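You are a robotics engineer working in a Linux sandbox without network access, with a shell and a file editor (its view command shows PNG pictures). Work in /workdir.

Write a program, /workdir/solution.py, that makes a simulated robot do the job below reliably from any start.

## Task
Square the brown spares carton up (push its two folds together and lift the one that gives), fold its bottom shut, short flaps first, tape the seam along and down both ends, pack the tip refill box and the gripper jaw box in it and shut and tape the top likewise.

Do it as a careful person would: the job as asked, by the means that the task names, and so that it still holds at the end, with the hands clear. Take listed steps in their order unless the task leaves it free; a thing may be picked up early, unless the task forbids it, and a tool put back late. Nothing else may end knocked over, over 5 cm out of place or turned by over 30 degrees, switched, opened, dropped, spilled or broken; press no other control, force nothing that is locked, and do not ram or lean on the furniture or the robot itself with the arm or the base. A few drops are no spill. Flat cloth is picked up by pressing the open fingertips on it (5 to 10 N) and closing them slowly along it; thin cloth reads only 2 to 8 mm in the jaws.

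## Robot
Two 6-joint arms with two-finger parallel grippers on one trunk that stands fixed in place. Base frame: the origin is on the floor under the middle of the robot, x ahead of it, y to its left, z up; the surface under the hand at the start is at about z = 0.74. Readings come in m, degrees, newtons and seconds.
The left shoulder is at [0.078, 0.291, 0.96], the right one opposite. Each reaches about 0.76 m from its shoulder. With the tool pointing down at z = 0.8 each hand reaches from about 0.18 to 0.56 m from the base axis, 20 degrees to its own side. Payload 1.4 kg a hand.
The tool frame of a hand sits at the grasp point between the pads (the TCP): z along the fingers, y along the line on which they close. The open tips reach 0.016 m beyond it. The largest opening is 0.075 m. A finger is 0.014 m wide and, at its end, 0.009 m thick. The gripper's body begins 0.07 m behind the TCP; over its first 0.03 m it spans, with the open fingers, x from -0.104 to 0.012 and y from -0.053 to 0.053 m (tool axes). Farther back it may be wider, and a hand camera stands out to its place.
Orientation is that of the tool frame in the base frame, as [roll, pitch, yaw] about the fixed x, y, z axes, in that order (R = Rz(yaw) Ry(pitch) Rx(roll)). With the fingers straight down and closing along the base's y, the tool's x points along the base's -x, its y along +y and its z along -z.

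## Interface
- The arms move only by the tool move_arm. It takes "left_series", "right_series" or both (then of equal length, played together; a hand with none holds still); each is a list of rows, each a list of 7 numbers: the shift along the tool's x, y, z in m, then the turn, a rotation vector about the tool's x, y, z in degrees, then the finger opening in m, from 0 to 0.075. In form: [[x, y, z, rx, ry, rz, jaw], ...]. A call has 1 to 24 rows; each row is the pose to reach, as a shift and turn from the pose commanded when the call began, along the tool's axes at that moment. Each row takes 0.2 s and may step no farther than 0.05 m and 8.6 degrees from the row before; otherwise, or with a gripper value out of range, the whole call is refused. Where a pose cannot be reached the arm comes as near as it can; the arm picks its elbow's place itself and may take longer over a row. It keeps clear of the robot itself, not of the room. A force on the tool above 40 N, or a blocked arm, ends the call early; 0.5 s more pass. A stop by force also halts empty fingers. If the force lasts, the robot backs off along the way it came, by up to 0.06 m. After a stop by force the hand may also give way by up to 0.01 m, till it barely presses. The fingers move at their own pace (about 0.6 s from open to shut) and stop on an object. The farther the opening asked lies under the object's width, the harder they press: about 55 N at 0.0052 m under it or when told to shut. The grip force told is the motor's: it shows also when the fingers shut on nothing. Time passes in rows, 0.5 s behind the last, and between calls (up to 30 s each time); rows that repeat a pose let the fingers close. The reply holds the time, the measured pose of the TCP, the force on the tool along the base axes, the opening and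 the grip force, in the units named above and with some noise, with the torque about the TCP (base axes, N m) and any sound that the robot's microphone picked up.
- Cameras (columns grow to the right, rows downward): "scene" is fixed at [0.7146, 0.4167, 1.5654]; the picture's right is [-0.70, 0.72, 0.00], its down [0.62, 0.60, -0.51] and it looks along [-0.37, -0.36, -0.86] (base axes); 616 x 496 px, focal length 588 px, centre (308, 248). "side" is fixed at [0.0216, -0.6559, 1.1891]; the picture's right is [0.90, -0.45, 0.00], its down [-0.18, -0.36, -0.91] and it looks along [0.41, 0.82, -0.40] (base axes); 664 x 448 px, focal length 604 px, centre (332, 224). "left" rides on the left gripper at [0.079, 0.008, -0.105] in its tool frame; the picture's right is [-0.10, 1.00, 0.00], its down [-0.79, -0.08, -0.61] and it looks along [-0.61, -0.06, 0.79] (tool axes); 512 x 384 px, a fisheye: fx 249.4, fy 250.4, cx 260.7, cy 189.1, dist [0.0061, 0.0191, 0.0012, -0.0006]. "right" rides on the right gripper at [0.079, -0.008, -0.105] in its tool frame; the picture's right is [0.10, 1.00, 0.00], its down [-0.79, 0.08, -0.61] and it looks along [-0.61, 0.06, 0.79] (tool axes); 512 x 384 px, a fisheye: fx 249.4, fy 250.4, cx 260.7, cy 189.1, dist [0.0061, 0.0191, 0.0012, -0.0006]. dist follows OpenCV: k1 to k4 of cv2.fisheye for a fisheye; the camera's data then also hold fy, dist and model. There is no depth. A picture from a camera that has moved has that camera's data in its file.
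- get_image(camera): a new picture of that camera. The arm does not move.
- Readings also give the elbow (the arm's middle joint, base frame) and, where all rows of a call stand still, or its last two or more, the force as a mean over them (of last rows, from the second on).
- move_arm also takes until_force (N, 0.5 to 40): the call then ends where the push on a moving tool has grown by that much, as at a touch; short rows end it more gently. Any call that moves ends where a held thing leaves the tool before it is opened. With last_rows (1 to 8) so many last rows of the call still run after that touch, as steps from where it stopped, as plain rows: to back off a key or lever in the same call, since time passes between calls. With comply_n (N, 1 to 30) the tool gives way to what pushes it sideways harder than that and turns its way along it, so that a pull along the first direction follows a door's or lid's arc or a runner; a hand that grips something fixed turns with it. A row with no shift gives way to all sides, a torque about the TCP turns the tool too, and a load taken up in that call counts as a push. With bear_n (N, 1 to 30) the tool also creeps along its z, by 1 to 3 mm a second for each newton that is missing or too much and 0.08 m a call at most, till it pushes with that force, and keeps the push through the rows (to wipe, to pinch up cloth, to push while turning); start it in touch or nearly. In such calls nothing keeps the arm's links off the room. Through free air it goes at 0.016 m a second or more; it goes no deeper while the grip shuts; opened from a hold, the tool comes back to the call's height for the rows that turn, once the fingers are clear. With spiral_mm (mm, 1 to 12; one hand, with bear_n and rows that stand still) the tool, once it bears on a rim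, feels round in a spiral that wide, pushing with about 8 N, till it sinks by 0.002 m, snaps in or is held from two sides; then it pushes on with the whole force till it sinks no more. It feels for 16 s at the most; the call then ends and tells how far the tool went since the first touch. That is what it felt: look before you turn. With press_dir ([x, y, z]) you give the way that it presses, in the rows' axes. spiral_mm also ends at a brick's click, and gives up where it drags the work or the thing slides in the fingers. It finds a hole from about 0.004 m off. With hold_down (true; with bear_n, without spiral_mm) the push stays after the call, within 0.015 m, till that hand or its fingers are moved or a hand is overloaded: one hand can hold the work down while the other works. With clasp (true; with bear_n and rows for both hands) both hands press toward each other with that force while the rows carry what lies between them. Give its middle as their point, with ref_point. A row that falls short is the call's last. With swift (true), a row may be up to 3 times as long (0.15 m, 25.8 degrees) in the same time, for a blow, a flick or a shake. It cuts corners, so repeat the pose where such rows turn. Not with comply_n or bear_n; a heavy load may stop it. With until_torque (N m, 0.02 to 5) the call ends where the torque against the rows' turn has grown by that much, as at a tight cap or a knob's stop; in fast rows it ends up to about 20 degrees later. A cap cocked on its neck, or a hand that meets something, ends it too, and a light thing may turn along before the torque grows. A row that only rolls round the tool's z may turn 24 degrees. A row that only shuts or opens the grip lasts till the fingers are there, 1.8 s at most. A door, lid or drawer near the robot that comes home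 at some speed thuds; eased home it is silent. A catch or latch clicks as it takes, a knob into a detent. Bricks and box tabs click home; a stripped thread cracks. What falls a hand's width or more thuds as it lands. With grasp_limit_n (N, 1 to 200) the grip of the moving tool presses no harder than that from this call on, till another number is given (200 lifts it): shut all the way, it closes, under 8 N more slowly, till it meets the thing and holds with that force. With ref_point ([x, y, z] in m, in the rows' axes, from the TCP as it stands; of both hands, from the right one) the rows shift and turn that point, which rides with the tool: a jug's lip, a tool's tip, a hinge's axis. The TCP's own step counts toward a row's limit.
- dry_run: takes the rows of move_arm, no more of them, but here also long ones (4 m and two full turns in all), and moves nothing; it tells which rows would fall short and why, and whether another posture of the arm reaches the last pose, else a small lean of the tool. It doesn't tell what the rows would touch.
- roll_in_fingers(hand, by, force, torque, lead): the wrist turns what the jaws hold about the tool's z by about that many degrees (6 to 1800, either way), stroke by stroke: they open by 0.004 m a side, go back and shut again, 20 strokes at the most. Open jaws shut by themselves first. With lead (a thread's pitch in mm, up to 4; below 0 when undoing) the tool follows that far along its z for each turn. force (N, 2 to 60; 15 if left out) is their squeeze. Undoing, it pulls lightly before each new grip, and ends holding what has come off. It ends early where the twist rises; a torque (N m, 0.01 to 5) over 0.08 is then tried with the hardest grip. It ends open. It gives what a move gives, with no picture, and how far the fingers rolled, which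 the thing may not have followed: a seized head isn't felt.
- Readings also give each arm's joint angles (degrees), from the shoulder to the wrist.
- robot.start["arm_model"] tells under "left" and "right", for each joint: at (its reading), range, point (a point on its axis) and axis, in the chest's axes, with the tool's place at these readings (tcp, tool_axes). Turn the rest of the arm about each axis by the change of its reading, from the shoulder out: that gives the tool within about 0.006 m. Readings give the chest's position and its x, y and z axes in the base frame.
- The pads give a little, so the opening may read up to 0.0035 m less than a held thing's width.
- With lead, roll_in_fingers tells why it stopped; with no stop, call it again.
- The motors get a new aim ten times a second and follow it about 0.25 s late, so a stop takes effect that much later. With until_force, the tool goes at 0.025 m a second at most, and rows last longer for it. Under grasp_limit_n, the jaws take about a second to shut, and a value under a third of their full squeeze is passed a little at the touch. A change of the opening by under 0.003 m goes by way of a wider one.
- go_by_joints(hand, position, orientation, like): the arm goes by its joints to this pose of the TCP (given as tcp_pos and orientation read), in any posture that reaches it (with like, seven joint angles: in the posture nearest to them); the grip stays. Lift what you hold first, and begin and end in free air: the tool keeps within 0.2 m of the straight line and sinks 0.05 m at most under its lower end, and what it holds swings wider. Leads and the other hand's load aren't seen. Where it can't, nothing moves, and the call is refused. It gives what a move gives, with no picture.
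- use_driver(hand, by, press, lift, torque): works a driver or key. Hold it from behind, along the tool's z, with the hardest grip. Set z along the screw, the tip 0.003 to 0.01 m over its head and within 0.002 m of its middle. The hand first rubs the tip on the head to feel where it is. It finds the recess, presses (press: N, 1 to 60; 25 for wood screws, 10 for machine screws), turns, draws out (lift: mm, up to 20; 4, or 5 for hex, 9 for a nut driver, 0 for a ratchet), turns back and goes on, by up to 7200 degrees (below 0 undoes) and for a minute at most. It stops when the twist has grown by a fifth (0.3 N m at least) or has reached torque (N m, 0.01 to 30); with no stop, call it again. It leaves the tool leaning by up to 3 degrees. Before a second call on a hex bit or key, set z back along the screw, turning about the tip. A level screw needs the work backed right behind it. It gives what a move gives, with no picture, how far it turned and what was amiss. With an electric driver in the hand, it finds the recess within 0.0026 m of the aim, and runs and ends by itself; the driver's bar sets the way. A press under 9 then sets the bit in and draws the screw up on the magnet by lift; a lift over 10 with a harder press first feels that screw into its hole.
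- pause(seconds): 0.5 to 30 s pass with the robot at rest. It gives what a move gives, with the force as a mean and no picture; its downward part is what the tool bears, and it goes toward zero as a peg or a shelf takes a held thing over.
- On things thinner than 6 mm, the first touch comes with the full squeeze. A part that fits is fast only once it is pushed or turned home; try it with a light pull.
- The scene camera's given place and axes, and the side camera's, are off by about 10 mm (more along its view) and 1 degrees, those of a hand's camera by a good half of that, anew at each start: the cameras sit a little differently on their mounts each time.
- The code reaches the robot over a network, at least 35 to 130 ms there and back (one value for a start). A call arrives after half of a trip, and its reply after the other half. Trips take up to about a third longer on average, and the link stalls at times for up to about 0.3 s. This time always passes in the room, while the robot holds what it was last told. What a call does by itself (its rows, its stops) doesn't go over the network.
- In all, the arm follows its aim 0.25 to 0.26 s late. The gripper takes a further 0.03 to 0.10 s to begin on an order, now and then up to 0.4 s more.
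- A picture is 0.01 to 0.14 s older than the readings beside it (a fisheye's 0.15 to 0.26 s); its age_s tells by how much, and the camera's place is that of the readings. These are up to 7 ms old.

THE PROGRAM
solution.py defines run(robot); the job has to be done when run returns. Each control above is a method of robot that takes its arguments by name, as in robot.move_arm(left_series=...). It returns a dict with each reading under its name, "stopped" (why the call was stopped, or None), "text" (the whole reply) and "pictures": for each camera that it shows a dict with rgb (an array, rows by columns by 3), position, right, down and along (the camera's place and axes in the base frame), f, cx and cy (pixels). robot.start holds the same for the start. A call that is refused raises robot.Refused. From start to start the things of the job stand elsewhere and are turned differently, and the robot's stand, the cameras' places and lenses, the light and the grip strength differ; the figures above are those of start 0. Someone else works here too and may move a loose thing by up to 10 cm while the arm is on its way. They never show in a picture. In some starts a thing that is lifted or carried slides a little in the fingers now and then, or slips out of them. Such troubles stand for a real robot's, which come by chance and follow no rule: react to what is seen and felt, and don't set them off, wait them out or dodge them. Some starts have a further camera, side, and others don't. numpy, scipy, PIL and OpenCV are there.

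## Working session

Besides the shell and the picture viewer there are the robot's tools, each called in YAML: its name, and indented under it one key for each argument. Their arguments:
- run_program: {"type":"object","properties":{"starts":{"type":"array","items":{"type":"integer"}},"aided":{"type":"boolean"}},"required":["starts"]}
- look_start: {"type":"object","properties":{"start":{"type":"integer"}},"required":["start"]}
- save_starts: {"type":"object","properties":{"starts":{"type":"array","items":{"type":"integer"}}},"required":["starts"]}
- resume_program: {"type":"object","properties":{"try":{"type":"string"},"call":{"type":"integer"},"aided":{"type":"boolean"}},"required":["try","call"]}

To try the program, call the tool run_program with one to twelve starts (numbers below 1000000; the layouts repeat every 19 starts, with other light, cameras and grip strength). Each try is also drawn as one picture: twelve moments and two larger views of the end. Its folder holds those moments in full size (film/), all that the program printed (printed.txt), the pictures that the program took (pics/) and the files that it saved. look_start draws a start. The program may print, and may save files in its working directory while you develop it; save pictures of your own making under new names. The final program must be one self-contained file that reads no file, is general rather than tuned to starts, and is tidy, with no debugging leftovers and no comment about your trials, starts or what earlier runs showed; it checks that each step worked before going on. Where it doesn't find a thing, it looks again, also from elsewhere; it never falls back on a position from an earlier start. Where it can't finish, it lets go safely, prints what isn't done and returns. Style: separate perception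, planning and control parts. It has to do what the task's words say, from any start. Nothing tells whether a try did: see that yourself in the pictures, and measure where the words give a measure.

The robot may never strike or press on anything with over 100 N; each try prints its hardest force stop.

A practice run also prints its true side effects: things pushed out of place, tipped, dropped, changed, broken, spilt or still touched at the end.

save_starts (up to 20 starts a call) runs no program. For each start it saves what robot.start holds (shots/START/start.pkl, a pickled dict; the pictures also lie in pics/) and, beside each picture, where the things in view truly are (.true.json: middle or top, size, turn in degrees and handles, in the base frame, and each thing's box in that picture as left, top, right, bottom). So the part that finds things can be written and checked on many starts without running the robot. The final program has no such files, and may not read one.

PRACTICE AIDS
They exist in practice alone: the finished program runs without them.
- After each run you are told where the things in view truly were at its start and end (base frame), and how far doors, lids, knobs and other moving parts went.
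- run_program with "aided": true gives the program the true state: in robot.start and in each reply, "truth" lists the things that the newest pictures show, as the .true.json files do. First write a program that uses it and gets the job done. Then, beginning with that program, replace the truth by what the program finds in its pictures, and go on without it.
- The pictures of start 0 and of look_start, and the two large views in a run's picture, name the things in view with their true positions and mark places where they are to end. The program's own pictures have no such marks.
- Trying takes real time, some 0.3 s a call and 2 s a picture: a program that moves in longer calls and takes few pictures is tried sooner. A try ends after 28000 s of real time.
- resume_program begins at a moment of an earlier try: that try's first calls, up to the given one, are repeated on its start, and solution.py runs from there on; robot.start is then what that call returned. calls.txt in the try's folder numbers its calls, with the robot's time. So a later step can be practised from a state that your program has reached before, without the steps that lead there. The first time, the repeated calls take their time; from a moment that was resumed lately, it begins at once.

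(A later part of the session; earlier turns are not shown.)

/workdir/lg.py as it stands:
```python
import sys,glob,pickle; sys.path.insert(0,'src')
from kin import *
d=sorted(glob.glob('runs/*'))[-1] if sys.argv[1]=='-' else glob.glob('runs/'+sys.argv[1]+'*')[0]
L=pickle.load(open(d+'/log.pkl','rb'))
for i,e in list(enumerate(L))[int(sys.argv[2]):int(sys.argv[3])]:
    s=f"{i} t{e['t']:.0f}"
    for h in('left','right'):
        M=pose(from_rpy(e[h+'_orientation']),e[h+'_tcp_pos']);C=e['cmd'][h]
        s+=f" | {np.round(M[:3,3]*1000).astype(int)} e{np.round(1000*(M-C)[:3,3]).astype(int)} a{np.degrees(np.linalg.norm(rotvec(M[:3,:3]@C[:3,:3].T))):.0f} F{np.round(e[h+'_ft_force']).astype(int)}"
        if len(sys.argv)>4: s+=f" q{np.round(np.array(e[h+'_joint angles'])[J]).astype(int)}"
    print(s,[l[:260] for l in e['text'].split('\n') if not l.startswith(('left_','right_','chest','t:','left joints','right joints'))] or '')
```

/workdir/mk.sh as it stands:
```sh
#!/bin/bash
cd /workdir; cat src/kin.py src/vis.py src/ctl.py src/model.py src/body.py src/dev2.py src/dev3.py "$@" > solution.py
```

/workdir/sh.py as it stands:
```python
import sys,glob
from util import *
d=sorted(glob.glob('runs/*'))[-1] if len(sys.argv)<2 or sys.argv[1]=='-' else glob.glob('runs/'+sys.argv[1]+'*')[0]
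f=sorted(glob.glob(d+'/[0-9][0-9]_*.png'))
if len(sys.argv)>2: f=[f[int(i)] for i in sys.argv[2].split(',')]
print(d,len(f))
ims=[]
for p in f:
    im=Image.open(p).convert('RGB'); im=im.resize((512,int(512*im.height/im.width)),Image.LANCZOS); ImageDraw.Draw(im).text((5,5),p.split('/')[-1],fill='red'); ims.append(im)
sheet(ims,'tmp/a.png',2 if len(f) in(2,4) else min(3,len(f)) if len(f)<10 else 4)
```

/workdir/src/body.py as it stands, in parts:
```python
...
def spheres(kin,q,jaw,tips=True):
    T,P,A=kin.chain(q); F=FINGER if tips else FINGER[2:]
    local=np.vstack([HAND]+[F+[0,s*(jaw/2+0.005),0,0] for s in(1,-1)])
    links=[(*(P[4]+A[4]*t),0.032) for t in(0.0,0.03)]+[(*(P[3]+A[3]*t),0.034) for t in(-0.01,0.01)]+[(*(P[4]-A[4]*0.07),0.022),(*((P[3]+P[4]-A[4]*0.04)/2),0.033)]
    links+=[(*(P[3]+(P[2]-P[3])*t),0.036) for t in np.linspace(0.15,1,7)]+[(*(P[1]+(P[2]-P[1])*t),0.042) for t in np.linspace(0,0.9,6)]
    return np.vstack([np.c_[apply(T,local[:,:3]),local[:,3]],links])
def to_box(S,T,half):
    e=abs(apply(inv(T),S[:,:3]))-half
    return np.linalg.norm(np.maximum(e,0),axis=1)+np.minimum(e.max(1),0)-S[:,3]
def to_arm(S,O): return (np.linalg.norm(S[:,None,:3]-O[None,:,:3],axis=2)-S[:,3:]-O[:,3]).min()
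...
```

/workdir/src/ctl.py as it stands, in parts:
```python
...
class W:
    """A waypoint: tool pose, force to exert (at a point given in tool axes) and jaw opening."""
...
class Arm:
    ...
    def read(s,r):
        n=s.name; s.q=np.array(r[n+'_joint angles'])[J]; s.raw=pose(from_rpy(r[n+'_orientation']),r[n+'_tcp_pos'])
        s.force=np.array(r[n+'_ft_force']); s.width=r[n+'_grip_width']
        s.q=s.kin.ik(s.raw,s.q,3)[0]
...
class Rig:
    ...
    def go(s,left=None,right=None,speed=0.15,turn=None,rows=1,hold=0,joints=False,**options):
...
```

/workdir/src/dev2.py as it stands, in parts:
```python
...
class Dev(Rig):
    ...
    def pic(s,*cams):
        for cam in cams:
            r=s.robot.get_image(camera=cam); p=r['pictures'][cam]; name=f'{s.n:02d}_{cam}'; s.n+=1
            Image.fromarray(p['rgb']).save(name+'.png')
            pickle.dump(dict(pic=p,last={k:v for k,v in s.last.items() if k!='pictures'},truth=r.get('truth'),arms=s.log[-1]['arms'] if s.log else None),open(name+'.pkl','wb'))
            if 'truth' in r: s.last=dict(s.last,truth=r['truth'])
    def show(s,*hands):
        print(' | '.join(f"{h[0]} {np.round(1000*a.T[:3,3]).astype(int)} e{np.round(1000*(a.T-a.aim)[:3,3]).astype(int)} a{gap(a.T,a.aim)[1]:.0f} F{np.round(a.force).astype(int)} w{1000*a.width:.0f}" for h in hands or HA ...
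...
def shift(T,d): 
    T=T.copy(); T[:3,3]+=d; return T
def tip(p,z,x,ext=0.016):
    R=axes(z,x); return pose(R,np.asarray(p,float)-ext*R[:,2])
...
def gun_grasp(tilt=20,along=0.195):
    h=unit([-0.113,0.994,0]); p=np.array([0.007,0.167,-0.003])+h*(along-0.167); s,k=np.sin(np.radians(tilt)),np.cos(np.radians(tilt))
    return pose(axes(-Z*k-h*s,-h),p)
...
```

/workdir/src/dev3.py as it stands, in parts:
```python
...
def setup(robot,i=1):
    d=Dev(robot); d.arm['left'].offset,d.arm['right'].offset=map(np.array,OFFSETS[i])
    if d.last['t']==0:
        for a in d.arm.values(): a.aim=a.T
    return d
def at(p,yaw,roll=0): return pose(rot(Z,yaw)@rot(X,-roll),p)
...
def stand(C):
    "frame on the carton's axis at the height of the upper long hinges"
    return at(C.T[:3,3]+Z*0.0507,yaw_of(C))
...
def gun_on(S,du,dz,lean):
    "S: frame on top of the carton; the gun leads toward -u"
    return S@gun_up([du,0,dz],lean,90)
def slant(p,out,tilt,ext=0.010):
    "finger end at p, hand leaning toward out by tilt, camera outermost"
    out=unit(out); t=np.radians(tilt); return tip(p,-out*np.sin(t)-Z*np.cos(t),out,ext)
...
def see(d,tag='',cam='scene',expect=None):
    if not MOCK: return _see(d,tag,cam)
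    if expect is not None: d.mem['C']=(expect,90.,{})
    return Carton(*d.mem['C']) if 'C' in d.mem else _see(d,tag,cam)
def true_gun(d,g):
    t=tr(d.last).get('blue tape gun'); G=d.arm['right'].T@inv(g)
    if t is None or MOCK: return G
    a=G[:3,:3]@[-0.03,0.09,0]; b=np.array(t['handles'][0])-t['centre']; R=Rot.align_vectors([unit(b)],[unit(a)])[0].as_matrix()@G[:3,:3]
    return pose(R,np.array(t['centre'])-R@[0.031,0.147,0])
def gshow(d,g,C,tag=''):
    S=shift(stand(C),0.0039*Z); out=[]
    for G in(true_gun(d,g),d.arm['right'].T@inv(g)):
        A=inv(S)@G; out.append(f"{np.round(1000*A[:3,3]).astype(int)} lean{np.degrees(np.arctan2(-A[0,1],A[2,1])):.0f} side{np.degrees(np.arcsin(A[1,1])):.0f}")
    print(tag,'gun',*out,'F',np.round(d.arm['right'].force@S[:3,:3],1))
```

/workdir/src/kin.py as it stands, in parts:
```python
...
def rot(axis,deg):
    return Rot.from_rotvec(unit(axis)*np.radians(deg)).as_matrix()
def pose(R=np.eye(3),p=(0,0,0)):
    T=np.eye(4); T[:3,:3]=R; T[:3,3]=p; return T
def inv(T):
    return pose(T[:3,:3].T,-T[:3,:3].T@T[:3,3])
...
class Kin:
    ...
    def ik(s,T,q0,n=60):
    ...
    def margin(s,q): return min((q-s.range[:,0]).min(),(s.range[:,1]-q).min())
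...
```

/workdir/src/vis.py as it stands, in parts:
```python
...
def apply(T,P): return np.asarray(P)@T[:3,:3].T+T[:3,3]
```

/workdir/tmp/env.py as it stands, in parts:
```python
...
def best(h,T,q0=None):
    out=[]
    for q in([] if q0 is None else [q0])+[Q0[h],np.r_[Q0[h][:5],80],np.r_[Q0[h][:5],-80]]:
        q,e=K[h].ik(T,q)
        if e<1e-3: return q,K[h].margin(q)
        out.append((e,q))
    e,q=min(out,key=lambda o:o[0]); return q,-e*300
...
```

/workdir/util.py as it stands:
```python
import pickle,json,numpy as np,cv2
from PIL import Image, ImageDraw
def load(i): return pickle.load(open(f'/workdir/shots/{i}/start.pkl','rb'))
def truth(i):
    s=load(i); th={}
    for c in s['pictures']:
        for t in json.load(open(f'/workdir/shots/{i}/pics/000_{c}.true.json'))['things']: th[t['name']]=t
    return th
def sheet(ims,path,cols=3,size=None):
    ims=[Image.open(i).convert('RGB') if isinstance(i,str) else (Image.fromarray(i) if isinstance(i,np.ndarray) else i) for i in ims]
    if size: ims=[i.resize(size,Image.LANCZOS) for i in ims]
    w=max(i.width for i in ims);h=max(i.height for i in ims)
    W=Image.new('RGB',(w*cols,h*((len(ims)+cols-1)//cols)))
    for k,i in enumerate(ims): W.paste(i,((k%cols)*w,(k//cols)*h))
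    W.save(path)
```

View /workdir/tmp/a.png

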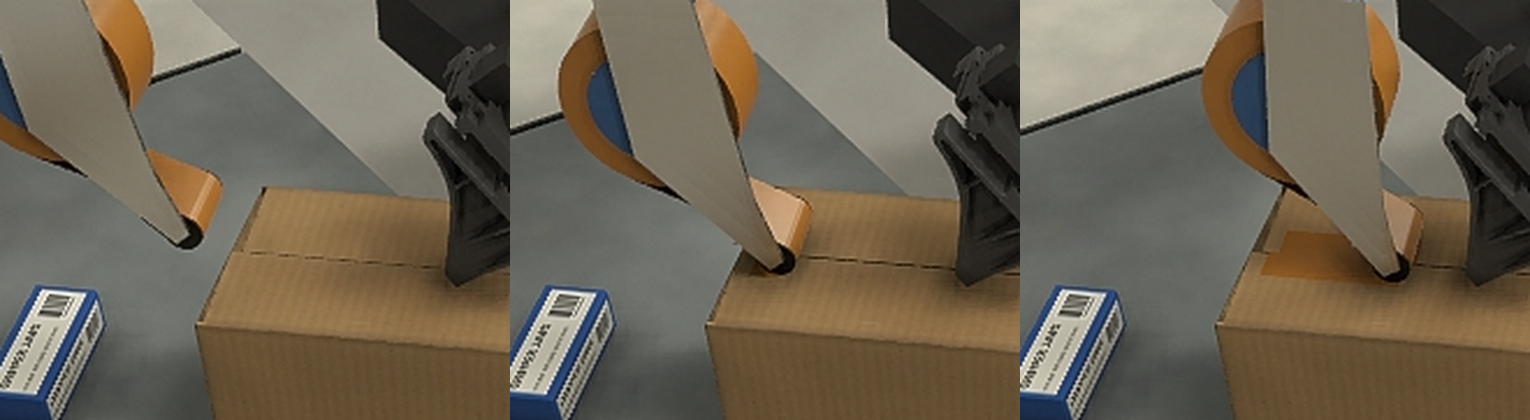

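```bash
cd /workdir
sed -n 8,30p runs/032_start1/calls.txt >/dev/null; tail -24 runs/032_start1/calls.txt | tr '\n' ';'
cat > exp20.py <<'E'
RESUME='032_start1'
def run(robot):
    d=setup(robot); L,R=d.arm['left'],d.arm['right']; g=gun_grasp(8)
    def U(du,dz,lean,F=(0,0,0)): return W(gun_on(S,du,dz,lean)@g,S[:3,:3]@F,at=inv(g)[:3,3])
    def look(tag,cam='right'): C=see(d,tag,cam); gshow(d,g,C); return C
    C=see(d,'ready',None,expect=at([0.398,-0.016,0.861],-42,90)); S=shift(stand(C),0.0039*Z)
    g=inv(true_gun(d,g))@R.T; print(g.round(4).tolist()); d.mem['g']=g
    for lean,N in((-15,3.5),(-35,3),(-15,5),(-35,4.5),(-15,6.5),(-35,6)):
        d.go(right=U(0.145,-0.055,lean)); d.go(right=[U(0.1215,-0.055,lean),U(0.1215,-0.055,lean,[-N,0,0])],speed=0.04,hold=5); look((lean,N))
        d.go(right=U(0.1215,-0.03,lean,[-N,0,1.5]),speed=0.04); rip='rip' in d.last['text']; C=look('up'); S=shift(stand(C),0.0039*Z)
        if rip: break
        d.go(right=U(0.145,-0.03,lean),speed=0.05)
        if 'rip' in d.last['text']: break
    d.go(right=U(0.1215,0,lean,[-N,0,1.5]),speed=0.04); look('up')
    d.go(right=U(0.1215,0.025,lean,[-1,0,1.5]),speed=0.04); look('above','scene')
    d.go(right=[U(0.10,0.02,-10,[-1,0,0]),U(0.09,0.0125,-10,[-1,0,-8])],speed=0.04); look('top','scene')
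    d.go(right=U(0.0,0.0125,-5,[-1,0,-8]),speed=0.04); look('mid','scene')
E
./mk.sh exp20.py; python3 mock.py 1 032_start1 224 | grep -v 'yaw-\|^l \| gun '
```

```text
112 205.8 s get_image;113 208.0 s move_arm;114 210.1 s move_arm;115 211.0 s move_arm;116 211.8 s move_arm;117 212.7 s move_arm;118 214.8 s move_arm;119 216.5 s move_arm;120 221.1 s move_arm;121 222.2 s move_arm;122 223.1 s move_arm;123 224.1 s move_arm;124 224.2 s get_image;125 226.6 s move_arm;126 226.8 s get_image;127 229.1 s move_arm;128 229.3 s get_image;129 230.9 s move_arm;130 231.1 s get_image;131 233.8 s move_arm;132 234.0 s get_image;133 237.6 s move_arm;134 237.8 s get_image;135 238.2 s get_image;[[0.1119, -0.9936, 0.0157, 0.0038], [-0.9839, -0.113, -0.1383, 0.1948], [0.1392, -0.0, -0.9903, -0.003], [0.0, 0.0, 0.0, 1.0]]
mock ok 7 235.40000000000003
```

resume_program:
  try: "runs/032_start1"
  call: 124
  aided: true

```text
start 1: the program ran to its end; ended at 240 s after 13 calls; force stops 0; side effects: spares back bottom is still touched; spares front bottom is still touched; spares gun is still touched; picture: runs/033_start1/film.png
truly, at the start (base frame, m): brown spares carton middle [0.455, 0.088, 0.742], turned -106.0 degrees; tip refill box middle [0.516, 0.347, 0.761], turned 1.0 degrees; brown spares carton inside top [0.412, 0.1, 0.813], turned -106.0 degrees; gripper jaw box middle [0.578, -0.242, 0.758], turned -132.0 degrees; blue tape gun middle [0.38, -0.329, 0.769], turned -82.0 degrees; brown spares carton right wall middle [0.407, -0.081, 0.744], turned to 2.0 degrees (shut 90.0, open 0.0); brown spares carton right bottom flap middle [0.328, -0.058, 0.744], turned to -0.0 degrees (shut 90.0, open 0.0); brown spares carton right top flap middle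 [0.486, -0.103, 0.744], turned to -0.0 degrees (shut 90.0, open 0.0); brown spares carton back wall middle [0.417, -0.047, 0.751], turned to 178.0 degrees (shut 90.0, open 0.0); brown spares carton back bottom flap middle [0.334, -0.023, 0.751], turned to 0.0 degrees (shut 90.0, open 0.0); brown spares carton left bottom flap middle [0.385, 0.144, 0.748], turned to 0.0 degrees (shut 90.0, open 0.0)
truly, at the end (base frame, m): brown spares carton middle [0.348, -0.066, 0.861], turned -42.0 degrees; tip refill box middle [0.516, 0.347, 0.761], turned 1.0 degrees; brown spares carton inside top [0.396, -0.013, 0.906], turned -42.0 degrees; gripper jaw box middle [0.578, -0.242, 0.758], turned -132.0 degrees; brown spares carton left bottom flap middle [0.344, 0.032, 0.903], turned to 97.6 degrees (shut 90.0, open 0.0); brown spares carton front bottom flap middle [0.371, -0.04, 0.912], turned to 90.5 degrees (shut 90.0, open 0.0); brown spares carton back bottom flap middle [0.425, 0.009, 0.912], turned to 90.4 degrees (shut 90.0, open 0.0); blue tape gun middle [0.434, -0.056, 1.072], turned -38.0 degrees; brown spares carton left wall middle [0.319, 0.057, 0.861], turned to 87.2 degrees (shut 90.0, open 0.0); brown spares carton back wall middle [0.449, 0.036, 0.861], turned to 92.8 degrees (shut 90.0, open 0.0); brown spares carton right bottom flap middle [0.452, -0.062, 0.904], turned to 97.4 degrees (shut 90.0, open 0.0); brown spares carton left top flap middle [0.319, 0.057, 0.779], turned to 0.0 degrees (shut 90.0, open 0.0); brown spares carton right wall middle [0.477, -0.087, 0.861], turned to 87.2 degrees (shut 90.0, open 0.0); brown spares carton front top flap middle [0.348, -0.066, 0.775], turned to 1.2 degrees (shut 90.0, open 0.0); brown spares carton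 back top flap middle [0.448, 0.035, 0.775], turned to 1.3 degrees (shut 90.0, open 0.0); brown spares carton right top flap middle [0.477, -0.087, 0.779], turned to -0.0 degrees (shut 90.0, open 0.0)
truly, parts that move: brown spares carton right wall turns from 90 (shut) to 0 (open) degrees: 2 at the start, 2 to 87.2 on the way, 87.2 at the end; brown spares carton right bottom flap turns from 90 (shut) to 0 (open) degrees: -0 at the start, -0 to 97.4 on the way, 97.4 at the end; brown spares carton right top flap turns from 90 (shut) to 0 (open) degrees: -0 at the start, -0 to -0 on the way, -0 at the end; brown spares carton back wall turns from 90 (shut) to 0 (open) degrees: 178 at the start, 92.8 to 178 on the way, 92.8 at the end; brown spares carton back bottom flap turns from 90 (shut) to 0 (open) degrees: 0 at the start, 0 to 90.5 on the way, 90.4 at the end; brown spares carton left bottom flap turns from 90 (shut) to 0 (open) degrees: 0 at the start, 0 to 97.6 on the way, 97.6 at the end; brown spares carton front bottom flap turns from 90 (shut) to 0 (open) degrees: 90.5 at the start, 90.5 to 90.5 on the way, 90.5 at the end; brown spares carton left wall turns from 90 (shut) to 0 (open) degrees: 87.2 at the start, 87.2 to 87.2 on the way, 87.2 at the end
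ready [398 -15 861] yaw-42 uz0.00 v[ 0. -0. -1.] wall87 B:f90,r97,b90,l98 T:f1,r-0,b1,l0
[[0.1734, -0.9844, 0.0287, 0.0107], [-0.9732, -0.1757, -0.1485, 0.2018], [0.1512, -0.0022, -0.9885, 0.0081], [0.0, 0.0, 0.0, 1.0]]
(-15, 3.5) [398 -15 861] yaw-42 uz0.00 v[ 0. -0. -1.] wall87 B:f90,r97,b90,l98 T:f1,r-0,b1,l0
 gun [120   1 -54] lean-16 side0 [112   1 -56] lean-17 side1 F [ 4.   1.3 -4.5]
up [398 -15 861] yaw-42 uz0.00 v[ 0. -0. -1.] wall87 B:f90,r97,b90,l98 T:f1,r-0,b1,l0
 gun [121   1 -29] lean-16 side-0 [115   4 -28] lean-17 side-0 F [ 2.2 -0.2 -5.5]
up [398 -15 861] yaw-42 uz0.00 v[ 0. -0. -1.] wall87 B:f90,r97,b90,l98 T:f1,r-0,b1,l0
 gun [114   3   7] lean-17 side-1 [111   4   6] lean-17 side-1 F [ 2.1  0.5 -5.1]
above [398 -15 861] yaw-42 uz0.00 v[ 0. -0. -1.] wall87 B:f90,r97,b90,l98 T:f1,r-0,b1,l0
 gun [99  4 31] lean-18 side-0 [100   5  33] lean-18 side-0 F [-0.4 -0.1 -5.1]
['heard: rip']
top [398 -15 861] yaw-42 uz0.00 v[ 0. -0. -1.] wall87 B:f90,r97,b90,l98 T:f1,r-0,b1,l0
 gun [95 -5 10] lean-9 side0 [85 -7  7] lean-11 side1 F [1.1 0.3 3.4]
['heard: rip, rip']
mid [398 -15 861] yaw-42 uz0.00 v[ 0. -0. -1.] wall87 B:f90,r97,b90,l98 T:f1,r-0,b1,l0
 gun [20 -5 11] lean-1 side-0 [ 7 -3  8] lean-4 side0 F [1.  0.9 4.4]
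```

```bash
cd /workdir; sed -i "s/'rip' in d.last/'heard: rip' in d.last/g" exp20.py; ./mk.sh exp20.py; python3 mock.py 1 032_start1 224 | grep -v 'yaw-\|^l \| gun '
```

```text
[[0.1119, -0.9936, 0.0157, 0.0038], [-0.9839, -0.113, -0.1383, 0.1948], [0.1392, -0.0, -0.9903, -0.003], [0.0, 0.0, 0.0, 1.0]]
mock ok 28 269.90000000000015
```

resume_program:
  try: "runs/032_start1"
  call: 124
  aided: true

```text
start 1: the program ran to its end; ended at 255 s after 25 calls; force stops 0; side effects: spares back bottom is still touched; spares front bottom is still touched; spares gun is still touched; picture: runs/034_start1/film.png
truly, at the start (base frame, m): brown spares carton middle [0.455, 0.088, 0.742], turned -106.0 degrees; tip refill box middle [0.516, 0.347, 0.761], turned 1.0 degrees; brown spares carton inside top [0.412, 0.1, 0.813], turned -106.0 degrees; gripper jaw box middle [0.578, -0.242, 0.758], turned -132.0 degrees; blue tape gun middle [0.38, -0.329, 0.769], turned -82.0 degrees; brown spares carton right wall middle [0.407, -0.081, 0.744], turned to 2.0 degrees (shut 90.0, open 0.0); brown spares carton right bottom flap middle [0.328, -0.058, 0.744], turned to -0.0 degrees (shut 90.0, open 0.0); brown spares carton right top flap middle [0.486, -0.103, 0.744], turned to -0.0 degrees (shut 90.0, open 0.0); brown spares carton back wall middle [0.417, -0.047, 0.751], turned to 178.0 degrees (shut 90.0, open 0.0); brown spares carton back bottom flap middle [0.334, -0.023, 0.751], turned to 0.0 degrees (shut 90.0, open 0.0); brown spares carton left bottom flap middle [0.385, 0.144, 0.748], turned to 0.0 degrees (shut 90.0, open 0.0)
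truly, at the end (base frame, m): brown spares carton middle [0.348, -0.066, 0.861], turned -42.0 degrees; tip refill box middle [0.516, 0.347, 0.761], turned 1.0 degrees; brown spares carton inside top [0.396, -0.013, 0.906], turned -42.0 degrees; gripper jaw box middle [0.578, -0.242, 0.758], turned -132.0 degrees; brown spares carton left bottom flap middle [0.344, 0.032, 0.903], turned to 97.6 degrees (shut 90.0, open 0.0); brown spares carton front bottom flap middle [0.371, -0.039, 0.912], turned to 90.5 degrees (shut 90.0, open 0.0); brown spares carton back bottom flap middle [0.424, 0.01, 0.912], turned to 90.5 degrees (shut 90.0, open 0.0); blue tape gun middle [0.434, -0.055, 1.072], turned -39.0 degrees; brown spares carton left wall middle [0.319, 0.057, 0.861], turned to 87.2 degrees (shut 90.0, open 0.0); brown spares carton back wall middle [0.448, 0.036, 0.861], turned to 92.8 degrees (shut 90.0, open 0.0); brown spares carton right bottom flap middle [0.452, -0.061, 0.904], turned to 97.4 degrees (shut 90.0, open 0.0); brown spares carton left top flap middle [0.319, 0.057, 0.779], turned to 0.0 degrees (shut 90.0, open 0.0); brown spares carton right wall middle [0.478, -0.086, 0.861], turned to 87.2 degrees (shut 90.0, open 0.0); brown spares carton front top flap middle [0.348, -0.065, 0.775], turned to 1.2 degrees (shut 90.0, open 0.0); brown spares carton back top flap middle [0.448, 0.036, 0.775], turned to 1.3 degrees (shut 90.0, open 0.0); brown spares carton right top flap middle [0.477, -0.086, 0.779], turned to -0.0 degrees (shut 90.0, open 0.0)
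truly, parts that move: brown spares carton right wall turns from 90 (shut) to 0 (open) degrees: 2 at the start, 2 to 87.2 on the way, 87.2 at the end; brown spares carton right bottom flap turns from 90 (shut) to 0 (open) degrees: -0 at the start, -0 to 97.4 on the way, 97.4 at the end; brown spares carton right top flap turns from 90 (shut) to 0 (open) degrees: -0 at the start, -0 to -0 on the way, -0 at the end; brown spares carton back wall turns from 90 (shut) to 0 (open) degrees: 178 at the start, 92.8 to 178 on the way, 92.8 at the end; brown spares carton back bottom flap turns from 90 (shut) to 0 (open) degrees: 0 at the start, 0 to 90.5 on the way, 90.5 at the end; brown spares carton left bottom flap turns from 90 (shut) to 0 (open) degrees: 0 at the start, 0 to 97.6 on the way, 97.6 at the end; brown spares carton front bottom flap turns from 90 (shut) to 0 (open) degrees: 90.5 at the start, 90.5 to 90.5 on the way, 90.5 at the end; brown spares carton left wall turns from 90 (shut) to 0 (open) degrees: 87.2 at the start, 87.2 to 87.2 on the way, 87.2 at the end
ready [398 -15 861] yaw-42 uz0.00 v[ 0. -0. -1.] wall87 B:f90,r97,b90,l98 T:f1,r-0,b1,l0
[[0.1734, -0.9844, 0.0287, 0.0107], [-0.9732, -0.1757, -0.1485, 0.2018], [0.1512, -0.0022, -0.9885, 0.0081], [0.0, 0.0, 0.0, 1.0]]
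(-15, 3.5) [398 -15 861] yaw-42 uz0.00 v[ 0. -0. -1.] wall87 B:f90,r97,b90,l98 T:f1,r-0,b1,l0
 gun [120   1 -54] lean-16 side0 [112   1 -56] lean-17 side1 F [ 4.   1.3 -4.5]
up [398 -15 861] yaw-42 uz0.00 v[ 0. -0. -1.] wall87 B:f90,r97,b90,l98 T:f1,r-0,b1,l0
 gun [121   1 -30] lean-16 side-0 [115   4 -28] lean-17 side-0 F [ 2.2 -0.4 -5.5]
(-35, 3) [398 -15 861] yaw-42 uz0.00 v[ 0. -0. -1.] wall87 B:f90,r97,b90,l98 T:f1,r-0,b1,l0
 gun [121   4 -58] lean-36 side-1 [113  -1 -57] lean-37 side1 F [ 4.8  1.4 -3.3]
up [398 -15 861] yaw-42 uz0.00 v[ 0. -0. -1.] wall87 B:f90,r97,b90,l98 T:f1,r-0,b1,l0
 gun [120   5 -32] lean-37 side-1 [115   3 -31] lean-37 side0 F [ 1.9 -0.6 -5.3]
(-15, 5) [398 -15 861] yaw-42 uz0.00 v[ 0. -0. -1.] wall87 B:f90,r97,b90,l98 T:f1,r-0,b1,l0
 gun [120  -2 -58] lean-16 side0 [111  -2 -60] lean-17 side1 F [ 5.7  1.8 -3.5]
['heard: rip']
up [398 -15 861] yaw-42 uz0.00 v[ 0. -0. -1.] wall87 B:f90,r97,b90,l98 T:f1,r-0,b1,l0
 gun [121  -2 -31] lean-16 side-0 [113   1 -30] lean-17 side-0 F [ 3.2 -0.1 -4.5]
['heard: rip']
up [398 -14 861] yaw-42 uz0.00 v[ 0. -0. -1.] wall87 B:f90,r97,b90,l98 T:f1,r-0,b1,l0
 gun [109   5   9] lean-17 side-1 [109   4   5] lean-18 side-1 F [ 3.4  0.4 -5.2]
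above [398 -14 861] yaw-42 uz0.00 v[ 0. -0. -1.] wall87 B:f90,r97,b90,l98 T:f1,r-0,b1,l0
 gun [99  3 33] lean-17 side0 [98  6 37] lean-18 side-1 F [-0.7  0.3 -5.5]
top [398 -15 861] yaw-42 uz0.00 v[ 0. -0. -1.] wall87 B:f90,r97,b90,l98 T:f1,r-0,b1,l0
 gun [96 -6 10] lean-9 side0 [86 -8  7] lean-11 side1 F [2.2 2.1 3.7]
['heard: rip, rip']
mid [398 -15 861] yaw-42 uz0.00 v[ 0. -0. -1.] wall87 B:f90,r97,b90,l98 T:f1,r-0,b1,l0
 gun [21 -6 10] lean-1 side-0 [ 6 -4  8] lean-4 side1 F [1.9 2.1 4.1]
```

```bash
cd /workdir; python3 - <<'E'
from util import *
import glob
f=lambda n,b:Image.open(n).crop(b).resize((510,420),Image.LANCZOS)
sheet([f(n,(90,20,310,200)) for n in sorted(glob.glob('runs/034_start1/*_scene.png'))],'tmp/a.png',3)
E
tail -8 runs/034_start1/calls.txt | tr '\n' ';'
```

```text
142 246.7 s move_arm;143 246.9 s get_image;144 248.5 s move_arm;145 248.7 s get_image;146 251.1 s move_arm;147 251.2 s get_image;148 254.9 s move_arm;149 255.1 s get_image;
```

View /workdir/tmp/a.png

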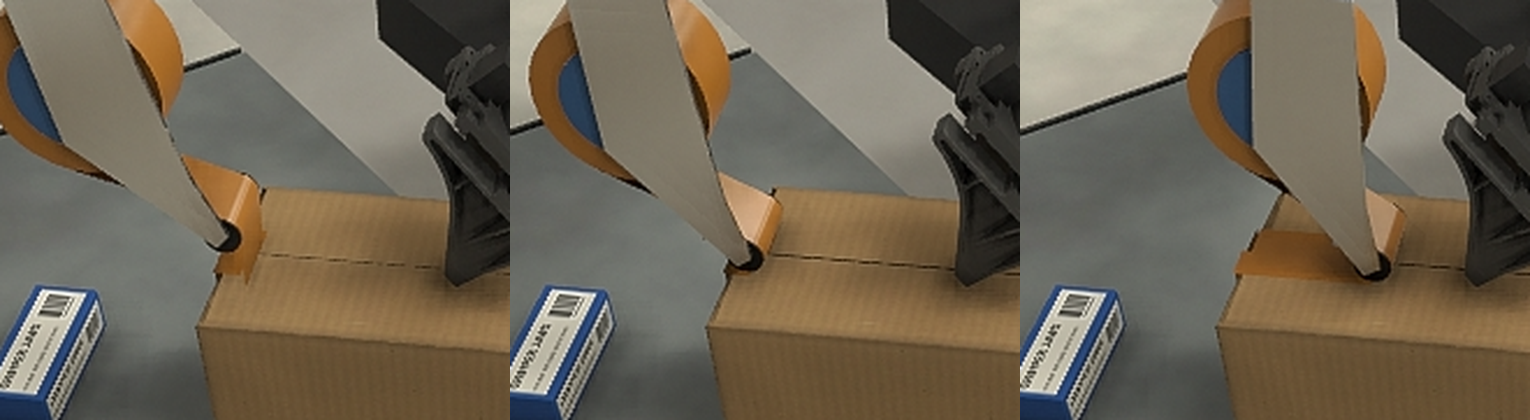

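```bash
cd /workdir
cat > exp21.py <<'E'
RESUME='034_start1'
def run(robot):
    d=setup(robot); L,R=d.arm['left'],d.arm['right']; g=d.mem['g']
    def U(du,dz,lean,F=(0,0,0)): return W(gun_on(S,du,dz,lean)@g,S[:3,:3]@F,at=inv(g)[:3,3])
    def look(tag,cam='scene'): C=see(d,tag,cam); gshow(d,g,C); return C
    C=see(d,'mid',None,expect=at([0.398,-0.016,0.861],-42,90)); S=shift(stand(C),0.0039*Z); u,v=S[:3,0],S[:3,1]
    d.go(right=U(0.0,0.0125,-5,[-1,0,-11]),speed=0.04); L.aim=L.T
    d.go(W(L.aim),speed=0.04); d.go(shift(L.aim,0.03*Z-0.01*u),speed=0.05); look('left off')
    hold=lambda du,dv,dz,N=0:W(slant(apply(S,[du,dv,0.007+dz]),v,50),-N*Z,0)
    d.go(shift(L.aim,0.12*v+0.02*Z)); d.go(hold(0.04,0.12,0.05),joints=True)
    d.go(right=U(-0.05,0.0125,15,[-1,0,-11]),speed=0.04); look('-50')
    d.go(right=U(-0.09,0.0125,35,[-1,0,-11]),speed=0.04); C=look('-90'); S=shift(stand(C),0.0039*Z)
    d.go([hold(0.06,0.01,0.03),hold(0.06,0.01,0)],speed=0.08); d.go(hold(0.06,0.01,0,14),speed=0.04); d.show('left')
    d.go(right=[U(-0.105,0.0125,35,[-1,0,-5]),U(-0.135,0.008,35,[-1,0,0]),U(-0.135,-0.01,35,[0,0,-1]),U(-0.1215,-0.01,35,[5,0,-1])],speed=0.04); look('wall')
    d.go(right=U(-0.1215,-0.05,35,[5,0,-1.5]),speed=0.04); look('down','side')
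    for lean in(20,5,-10):
        a=np.radians(lean); out=max(0.0125,0.022*np.cos(a)-0.014*np.sin(a))
        d.go(right=U(-0.109-out,-0.05,lean,[5,0,-1]),speed=0.04,hold=3); look(lean,'side')
    d.go(right=U(-0.17,-0.05,-5),speed=0.04); look('off','side'); d.pic('scene')
E
./mk.sh exp21.py; python3 mock.py 1 034_start1 | grep -v 'yaw-\|^l \| gun '
```

```text
['heard: rip, rip']
['heard: rip, rip']
['heard: rip, rip']
['heard: rip, rip']
out of reach left 0.167 [  18.   58.   21.   85.   42. -116.]
['heard: rip, rip']
['heard: rip, rip']
['heard: rip, rip']
out of reach left 0.162 [  29.   65.   21.   86.   39. -103.]
['heard: rip, rip']
out of reach left 0.106 [  29.   65.   21.   86.   39. -103.]
['heard: rip, rip']
['heard: rip, rip']
['heard: rip, rip']
['heard: rip, rip']
['heard: rip, rip']
['heard: rip, rip']
['heard: rip, rip']
mock ok 15 288.4
```

```bash
cd /workdir; sed -i 's|hold=lambda du,dv,dz,N=0:W(slant(apply(S,\[du,dv,0.007+dz\]),v,50),-N\*Z,0)|hold=lambda du,dv,dz,N=0:W(tip(apply(S,[du,dv,0.008+dz]),-Z-0.75*v+0.2*u,-u,0.012),-N*Z,0)|' exp21.py; ./mk.sh exp21.py; python3 mock.py 1 034_start1 | grep -v 'yaw-\|^l \| gun \|heard'
```

```text
out of reach left 0.085 [ 18.  61.  21.  82.  50. -17.]
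out of reach left 0.081 [29. 66. 21. 82. 50. -4.]
out of reach left 0.038 [29. 66. 21. 82. 50. -4.]
mock ok 15 288.59999999999997
```

```bash
cd /workdir; cat > tmp/scan8.py <<'E'
exec(open('/workdir/tmp/env.py').read())
g=gun_grasp(8)
def gun_spheres(G):
    P=[(0,0,z,0.013) for z in(-0.018,0,0.018)]+[(0.044+0.036*np.cos(a),0.113+0.036*np.sin(a),z,0.018) for a in np.linspace(0,6.28,9)[:-1] for z in(-0.011,0.011)]+[(0.007,y,z,0.012) for y in(0.03,0.06) for z in(-0.018,0.018)]+[(0,y,0,0.018) for y in np.linspace(0.17,0.28,6)]
    P=np.array(P); return np.c_[apply(G,P[:,:3]),P[:,3]]
for cx,cy,yaw in((0.398,-0.015,-42),(0.37,0.0,-45),(0.37,0.03,-45),(0.37,0.0,-55),(0.37,0.03,-60),(0.35,0.03,-60),(0.37,0.0,-70),(0.38,0.0,-90)):
  for top in(0.916,0.849):
    S=at([cx,cy,top],yaw); u,v=S[:3,0],S[:3,1]
    poses=[gun_on(S,*p) for p in((0.16,-0.05,-15),(0.12,0.03,-15),(-0.09,0.0125,35),(-0.1215,-0.05,35),(-0.135,-0.05,-10))]
    sol=[best('right',G@g) for G in poses]; obst=[np.vstack([spheres(K['right'],q,0.02),gun_spheres(G)]) for (q,m),G in zip(sol,poses)]
    plate=min(to_box(o[:len(o)-29-6],pose(p=[0.0,0,0.83]),np.array([0.14,0.5,0.04])).min() for o in obst)
    res=[]
    for du in(-0.03,0,0.03):
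      for dv in(0.03,0.05):
        for tv in(0.3,0.5,0.8):
          for tu in(-0.3,0,0.3):
            for ro in(-30,0,30,60):
              T=tip(apply(S,[du,dv,0.008]),-Z-tv*v+tu*u,rot(Z,-ro)@-u,0.012); q,e=K['left'].ik(T,[-20,30,70,50,90,0],25); m=K['left'].margin(q)
              if e>1e-3 or m<5 or q[2]<45: continue
              Sp=spheres(K['left'],q,0); res.append((min(to_arm(Sp,o) for o in obst[2:]),du,dv,tv,tu,ro,round(m),round(q[2])))
    res.sort(reverse=True)
    print(cx,cy,yaw,top,[round(m) for q,m in sol],[round(q[2]) for q,m in sol],f'plate{1000*plate:.0f}',[(round(1000*r[0]),*r[1:]) for r in res[:2]])
E
time python3 tmp/scan8.py
```

```text
0.398 -0.015 -42 0.916 [42, 46, 50, 46, 41] [107, 100, 120, 125, 134] plate94 [(14, -0.03, 0.05, 0.8, 0.3, -30, 14, 60), (12, -0.03, 0.05, 0.5, 0.3, -30, 22, 68)]
0.398 -0.015 -42 0.849 [42, 46, 45, 35, 31] [115, 112, 130, 131, 144] plate37 [(20, -0.03, 0.05, 0.8, 0.3, -30, 27, 70), (19, -0.03, 0.05, 0.8, 0.3, 30, 28, 74)]
0.37 0.0 -45 0.916 [47, 52, 42, 39, 42] [118, 109, 114, 118, 133] plate88 [(-1, -0.03, 0.05, 0.8, 0.3, 60, 18, 79), (-2, -0.03, 0.05, 0.5, 0.3, 30, 25, 80)]
0.37 0.0 -45 0.849 [47, 52, 42, 39, 32] [126, 121, 124, 123, 143] plate23 [(13, -0.03, 0.05, 0.5, 0.3, -30, 37, 87), (11, -0.03, 0.05, 0.8, 0.3, 60, 32, 90)]
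0.37 0.03 -45 0.916 [52, 57, 42, 39, 48] [117, 107, 107, 110, 127] plate88 [(-7, -0.03, 0.05, 0.5, 0.3, 60, 26, 90), (-10, -0.03, 0.05, 0.3, 0.3, 0, 28, 85)]
0.37 0.03 -45 0.849 [47, 55, 42, 39, 38] [125, 120, 116, 115, 137] plate23 [(4, -0.03, 0.05, 0.5, 0.3, 30, 38, 94), (1, -0.03, 0.05, 0.8, 0.3, 60, 30, 92)]
0.37 0.0 -55 0.916 [46, 58, 34, 31, 48] [129, 117, 101, 103, 127] plate90 [(-18, -0.03, 0.03, 0.3, 0.3, 60, 29, 88), (-19, -0.03, 0.05, 0.3, 0.3, 60, 27, 85)]
0.37 0.0 -55 0.849 [37, 45, 34, 31, 38] [138, 130, 110, 109, 137] plate28 [(-7, -0.03, 0.05, 0.5, 0.3, 60, 32, 89), (-9, -0.03, 0.05, 0.3, 0.3, -30, 35, 82)]
0.37 0.03 -60 0.916 [42, 56, 30, 28, 50] [133, 119, 85, 85, 118] plate92 [(-24, -0.03, 0.05, 0.3, 0.3, 60, 23, 86), (-34, -0.03, 0.03, 0.3, 0.3, 60, 25, 90)]
0.37 0.03 -60 0.849 [33, 42, 30, 28, 48] [142, 133, 94, 91, 127] plate33 [(-17, 0, 0.03, 0.3, 0.3, 60, 32, 93), (-17, -0.03, 0.03, 0.5, 0.3, 60, 26, 92)]
0.35 0.03 -60 0.916 [39, 53, 27, 25, 47] [136, 122, 85, 85, 119] plate88 [(-28, -0.03, 0.03, 0.3, 0.3, 60, 27, 95), (-29, -0.03, 0.05, 0.3, 0.3, 60, 25, 92)]
0.35 0.03 -60 0.849 [29, 39, 27, 25, 47] [146, 136, 95, 91, 128] plate22 [(-18, -0.03, 0.03, 0.3, 0.3, 60, 32, 106), (-19, -0.03, 0.05, 0.3, 0.3, 60, 29, 103)]
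0.37 0.0 -70 0.916 [33, 49, 23, 21, 41] [142, 126, 78, 77, 117] plate100 [(-38, -0.03, 0.05, 0.3, 0.3, 60, 17, 74), (-38, -0.03, 0.03, 0.3, 0.3, 30, 16, 70)]
0.37 0.0 -70 0.849 [22, 35, 23, 21, 41] [153, 140, 88, 83, 126] plate48 [(-32, -0.03, 0.03, 0.5, 0.3, 60, 18, 80), (-32, -0.03, 0.05, 0.5, 0.3, 60, 16, 74)]
0.38 0.0 -90 0.916 [25, 45, -2, -4, 22] [150, 130, 11, 2, 97] plate100 []
0.38 0.0 -90 0.849 [12, 30, 11, -1, 22] [163, 145, 39, 14, 106] plate97 [(-50, -0.03, 0.03, 0.3, 0.3, 0, 8, 51), (-53, -0.03, 0.05, 0.3, 0.3, 30, 9, 53)]
real	0m42.593s
user	0m42.451s
sys	0m0.184s
```

```bash
cd /workdir; cat > exp21.py <<'E'
RESUME='034_start1'
def run(robot):
    d=setup(robot); L,R=d.arm['left'],d.arm['right']; g=d.mem['g']
    def U(du,dz,lean,F=(0,0,0)): return W(gun_on(S,du,dz,lean)@g,S[:3,:3]@F,at=inv(g)[:3,3])
    def look(tag,cam='scene'): C=see(d,tag,cam); gshow(d,g,C); return C
    C=see(d,'mid',None,expect=at([0.398,-0.016,0.861],-42,90)); S=shift(stand(C),0.0039*Z); u,v=S[:3,0],S[:3,1]
    d.go(right=U(0.0,0.0125,-5,[-1,0,-11]),speed=0.04); L.aim=L.T
    d.go(W(L.aim),speed=0.04); d.go(shift(L.aim,0.03*Z-0.01*u),speed=0.05); look('left off')
    hold=lambda du,dv,dz,N=0:W(tip(apply(S,[du,dv,0.008+dz]),-Z-0.7*v+0.3*u,rot(Z,-30)@-u,0.012),-N*Z,0)
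    d.go(shift(L.aim,0.08*v+0.02*Z-0.03*u)); d.go(hold(-0.11,0.11,0.05),joints=True)
    d.go(right=U(-0.05,0.0125,15,[-1,0,-11]),speed=0.04); look('-50')
    d.go(right=U(-0.09,0.0125,35,[-1,0,-11]),speed=0.04); C=look('-90'); S=shift(stand(C),0.0039*Z)
    d.go([hold(-0.03,0.07,0.025),hold(-0.03,0.053,0)],speed=0.08); d.go(hold(-0.03,0.053,0,14),speed=0.04); d.show('left')
    d.go(right=[U(-0.105,0.0125,35,[-1,0,-5]),U(-0.135,0.008,35,[-1,0,0]),U(-0.135,-0.01,35,[0,0,-1]),U(-0.1215,-0.01,35,[2,0,-1])],speed=0.04); look('wall','side')
    d.go(right=U(-0.1215,-0.03,35,[2,0,-1.5]),speed=0.04); look('down','side')
    d.go(right=U(-0.1215,-0.03,35,[5,0,-1.5]),speed=0.04);d.go(right=U(-0.1215,-0.055,35,[5,0,-1.5]),speed=0.04); look('down','side')
    for lean in(20,5,-10):
        a=np.radians(lean); out=max(0.0125,0.022*np.cos(a)-0.014*np.sin(a))
        d.go(right=U(-0.109-out,-0.055,lean,[4,0,-1]),speed=0.04,hold=3); look(lean,'side')
    d.go(right=U(-0.17,-0.055,-5),speed=0.04); look('off','side'); d.pic('scene')
E
./mk.sh exp21.py; python3 mock.py 1 034_start1 | grep -v 'yaw-\|^l \| gun \|heard'
```

```text
mock ok 17 288.0
```

resume_program:
  try: "runs/034_start1"
  call: 149
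  aided: true

```text
start 1: the program ran to its end; ended at 298 s after 31 calls; force stops 0; side effects: spares back bottom is still touched; spares gun is still touched; spares gun does not stay where it was left; picture: runs/035_start1/film.png
truly, at the start (base frame, m): brown spares carton middle [0.455, 0.088, 0.742], turned -106.0 degrees; tip refill box middle [0.516, 0.347, 0.761], turned 1.0 degrees; brown spares carton inside top [0.412, 0.1, 0.813], turned -106.0 degrees; gripper jaw box middle [0.578, -0.242, 0.758], turned -132.0 degrees; blue tape gun middle [0.38, -0.329, 0.769], turned -82.0 degrees; brown spares carton right wall middle [0.407, -0.081, 0.744], turned to 2.0 degrees (shut 90.0, open 0.0); brown spares carton right bottom flap middle [0.328, -0.058, 0.744], turned to -0.0 degrees (shut 90.0, open 0.0); brown spares carton right top flap middle [0.486, -0.103, 0.744], turned to -0.0 degrees (shut 90.0, open 0.0); brown spares carton back wall middle [0.417, -0.047, 0.751], turned to 178.0 degrees (shut 90.0, open 0.0); brown spares carton back bottom flap middle [0.334, -0.023, 0.751], turned to 0.0 degrees (shut 90.0, open 0.0); brown spares carton left bottom flap middle [0.385, 0.144, 0.748], turned to 0.0 degrees (shut 90.0, open 0.0)
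truly, at the end (base frame, m): brown spares carton middle [0.34, -0.061, 0.864], turned -44.0 degrees; tip refill box middle [0.516, 0.347, 0.761], turned 1.0 degrees; brown spares carton inside top [0.389, -0.009, 0.908], turned -44.0 degrees; gripper jaw box middle [0.578, -0.242, 0.758], turned -132.0 degrees; brown spares carton back bottom flap middle [0.419, 0.012, 0.914], turned to 90.4 degrees (shut 90.0, open 0.0); blue tape gun middle [0.338, 0.051, 1.07], turned 8.0 degrees; brown spares carton back wall middle [0.444, 0.037, 0.864], turned to 92.8 degrees (shut 90.0, open 0.0); brown spares carton left bottom flap middle [0.339, 0.038, 0.904], turned to 97.1 degrees (shut 90.0, open 0.0); brown spares carton front bottom flap middle [0.364, -0.035, 0.914], turned to 90.5 degrees (shut 90.0, open 0.0); brown spares carton left wall middle [0.316, 0.063, 0.861], turned to 87.2 degrees (shut 90.0, open 0.0); brown spares carton back top flap middle [0.445, 0.034, 0.778], turned to 2.5 degrees (shut 90.0, open 0.0); brown spares carton right wall middle [0.468, -0.087, 0.867], turned to 87.2 degrees (shut 90.0, open 0.0); brown spares carton left top flap middle [0.317, 0.061, 0.779], turned to 0.0 degrees (shut 90.0, open 0.0); brown spares carton front top flap middle [0.342, -0.062, 0.778], turned to 2.0 degrees (shut 90.0, open 0.0); brown spares carton right top flap middle [0.47, -0.088, 0.784], turned to -0.0 degrees (shut 90.0, open 0.0); leaflet middle [0.739, 0.114, 0.873], turned -89.0 degrees
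truly, parts that move: brown spares carton right wall turns from 90 (shut) to 0 (open) degrees: 2 at the start, 2 to 87.3 on the way, 87.2 at the end; brown spares carton right bottom flap turns from 90 (shut) to 0 (open) degrees: -0 at the start, -0 to 97.4 on the way, 97.3 at the end; brown spares carton right top flap turns from 90 (shut) to 0 (open) degrees: -0 at the start, -0 to -0 on the way, -0 at the end; brown spares carton back wall turns from 90 (shut) to 0 (open) degrees: 178 at the start, 92.7 to 178 on the way, 92.8 at the end; brown spares carton back bottom flap turns from 90 (shut) to 0 (open) degrees: 0 at the start, 0 to 90.5 on the way, 90.4 at the end; brown spares carton left bottom flap turns from 90 (shut) to 0 (open) degrees: 0 at the start, 0 to 97.6 on the way, 97.1 at the end; brown spares carton front bottom flap turns from 90 (shut) to 0 (open) degrees: 90.5 at the start, 90.4 to 90.6 on the way, 90.5 at the end; brown spares carton left wall turns from 90 (shut) to 0 (open) degrees: 87.2 at the start, 87.2 to 87.3 on the way, 87.2 at the end
 uz0.00 v[ 0. -0. -1.] wall87 B:f90,r97,b90,l98 T:f1,r-0,b1,l0
STOP stopped in row 2 (left hand): the arm was blocked (hand on something outside); the commanded pose is now the measured one
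left off [398 -15 861] yaw-42 uz0.00 v[ 0.  0. -1.] wall87 B:f90,r97,b90,l98 T:f2,r-0,b1,l0
 gun [20 -4 10] lean-1 side-0 [ 8 -2  9] lean-3 side0 F [ 0.6 -0.2  1.1]
['heard: rip, rip']
-50 [398 -15 861] yaw-42 uz-0.00 v[ 0.  0. -1.] wall87 B:f90,r97,b90,l98 T:f2,r-0,b1,l0
 gun [-17  -2  10] lean22 side1 [-31   1   3] lean18 side1 F [-0.  -0.3  0.9]
-90 [398 -15 861] yaw-42 uz-0.00 v[ 0.  0. -1.] wall87 B:f90,r97,b90,l97 T:f2,r-0,b1,l0
 gun [-75  21  10] lean40 side-3 [-86  24   2] lean37 side-2 F [ 0.3 -1.6 -3.8]
['the left forearm leant on something, up to 10 N']
STOP 
['left hand out of reach, approached as far as the arm can: row 3 (row 3: the arm would meet the other arm; short by 0.006 m and 1.0 degrees)', 'the left forearm leant on something, up to 9 N']
['the left forearm leant on something, up to 7 N']
l [416  56 929] e[0 0 2] a1 F[0 0 3] w0
STOP 
['right hand out of reach, approached as far as the arm can: row 1 (row 1: the arm would meet the other arm; short by 0.003 m and 0.0 degrees)', 'the left forearm leant on something, up to 5 N']
wall [398 -15 861] yaw-42 uz0.00 v[ 0. -0. -1.] wall87 B:f90,r97,b90,l97 T:f2,r-0,b1,l0
 gun [-74  19  11] lean40 side-4 [-82  15   5] lean38 side-1 F [ 1.6 -3.7 -3.6]
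['heard: snap, rip']
down [398 -15 861] yaw-42 uz0.00 v[ 0. -0. -1.] wall87 B:f90,r97,b90,l97 T:f2,r-0,b1,l0
 gun [-83   5  10] lean42 side-3 [-92   1   1] lean39 side0 F [0.  0.7 4. ]
['heard: rip']
['heard: rip']
down [398 -15 861] yaw-42 uz0.00 v[ 0. -0. -1.] wall87 B:f90,r97,b90,l97 T:f2,r-0,b1,l0
 gun [-51  -9  11] lean50 side-0 [-59 -15  -3] lean47 side4 F [-0.7 -1.   7.9]
['heard: rip']
20 [398 -15 861] yaw-42 uz0.00 v[ 0. -0. -1.] wall87 B:f90,r97,b90,l97 T:f2,r-0,b1,l0
 gun [-45   9  11] lean34 side-5 [-58   6   3] lean30 side-2 F [-0.7  0.5  6.5]
5 [398 -14 861] yaw-42 uz0.00 v[ 0. -0. -1.] wall87 B:f90,r97,b90,l97 T:f1,r-0,b1,l0
 gun [-62  36  13] lean15 side-11 [-75  34  10] lean12 side-8 F [-0.2 -0.1  5.5]
-10 [402 -10 861] yaw-42 uz0.00 v[-0. -0. -1.] wall87 B:f90,r97,b90,l97 T:f-1,r-0,b6,l0
 gun [-64  36  13] lean-1 side-14 [-76  35  12] lean-3 side-12 F [ 0.8 -4.6  7. ]
off [392 -12 863] yaw-44 uz0.03 v[ 0.02 -0.02 -1.  ] wall87 B:f90,r97,b90,l97 T:f2,r-0,b2,l0
 gun [-109   42    8] lean2 side-13 [-131   43    9] lean-2 side-11 F [ 3.9 -1.7  2.9]
```

```bash
cd /workdir; python3 sh.py 035 0,1,2,3,4,10; python3 lg.py 035 0 12 | cut -c1-200
```

```text
runs/035_start1 6
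0 t255 | [355  22 923] e[ 3 -3  1] a3 F[-1  0 12] | [ 406  -38 1133] e[-7  2  5] a3 F[3 0 4] ['heard: rip, rip']
1 t256 | [355  22 923] e[ 3 -3  1] a3 F[ 0  0 12] | [ 406  -37 1132] e[-8  2  4] a3 F[1 0 6] 
2 t258 | [382  -6 922] e[ 0  0 -1] a3 F[-1  0  3] | [ 406  -38 1133] e[-7  2  6] a3 F[0 0 2] ['stops so far: 1', 'stopped in row 2 (left hand): the arm was blocked (hand on something outside); the com
3 t258 | [383  -7 925] e[ 1 -1  2] a3 F[0 0 0] | [ 407  -38 1134] e[-7  2  6] a3 F[0 0 1] ['stops so far: 1']
4 t260 | [372   2 950] e[-2  1 -3] a3 F[-2  0 -1] | [ 407  -38 1134] e[-7  2  6] a3 F[0 0 1] ['stops so far: 1']
5 t262 | [402  82 971] e[-4  1 -1] a2 F[ 1 -1 -1] | [ 407  -38 1134] e[-7  2  6] a3 F[1 0 0] ['stops so far: 1']
6 t266 | [395 147 987] e[3 0 4] a3 F[-2  0 -1] | [ 407  -38 1134] e[-7  2  6] a3 F[0 0 0] ['stops so far: 1']
7 t270 | [392 148 988] e[0 0 5] a3 F[-3  0 -2] | [ 327   43 1123] e[ 3  3 -3] a3 F[0 0 1] ['heard: rip, rip', 'stops so far: 1']
8 t274 | [392 148 988] e[1 0 5] a3 F[-3  0  0] | [ 250  125 1094] e[ 4 14 -5] a5 F[-1 -1 -4] ['stops so far: 1']
9 t276 | [412  58 937] e[-1  6  4] a6 F[4 2 1] | [ 250  121 1093] e[ 4 10 -6] a4 F[-3 -9 -4] ['the left forearm leant on something, up to 10 N', 'stops so far: 1']
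10 t278 | [414  58 934] e[-2  2  6] a4 F[0 1 6] | [ 249  122 1093] e[ 3 11 -6] a4 F[-2 -7 -5] ['left hand out of reach, approached as far as the arm can: row 3 (row 3: the arm would meet the other arm
11 t279 | [414  58 936] e[-2  2  8] a4 F[0 0 3] | [ 249  122 1093] e[ 3 11 -6] a4 F[-1 -6 -5] ['the left forearm leant on something, up to 7 N', 'stops so far: 1']
```

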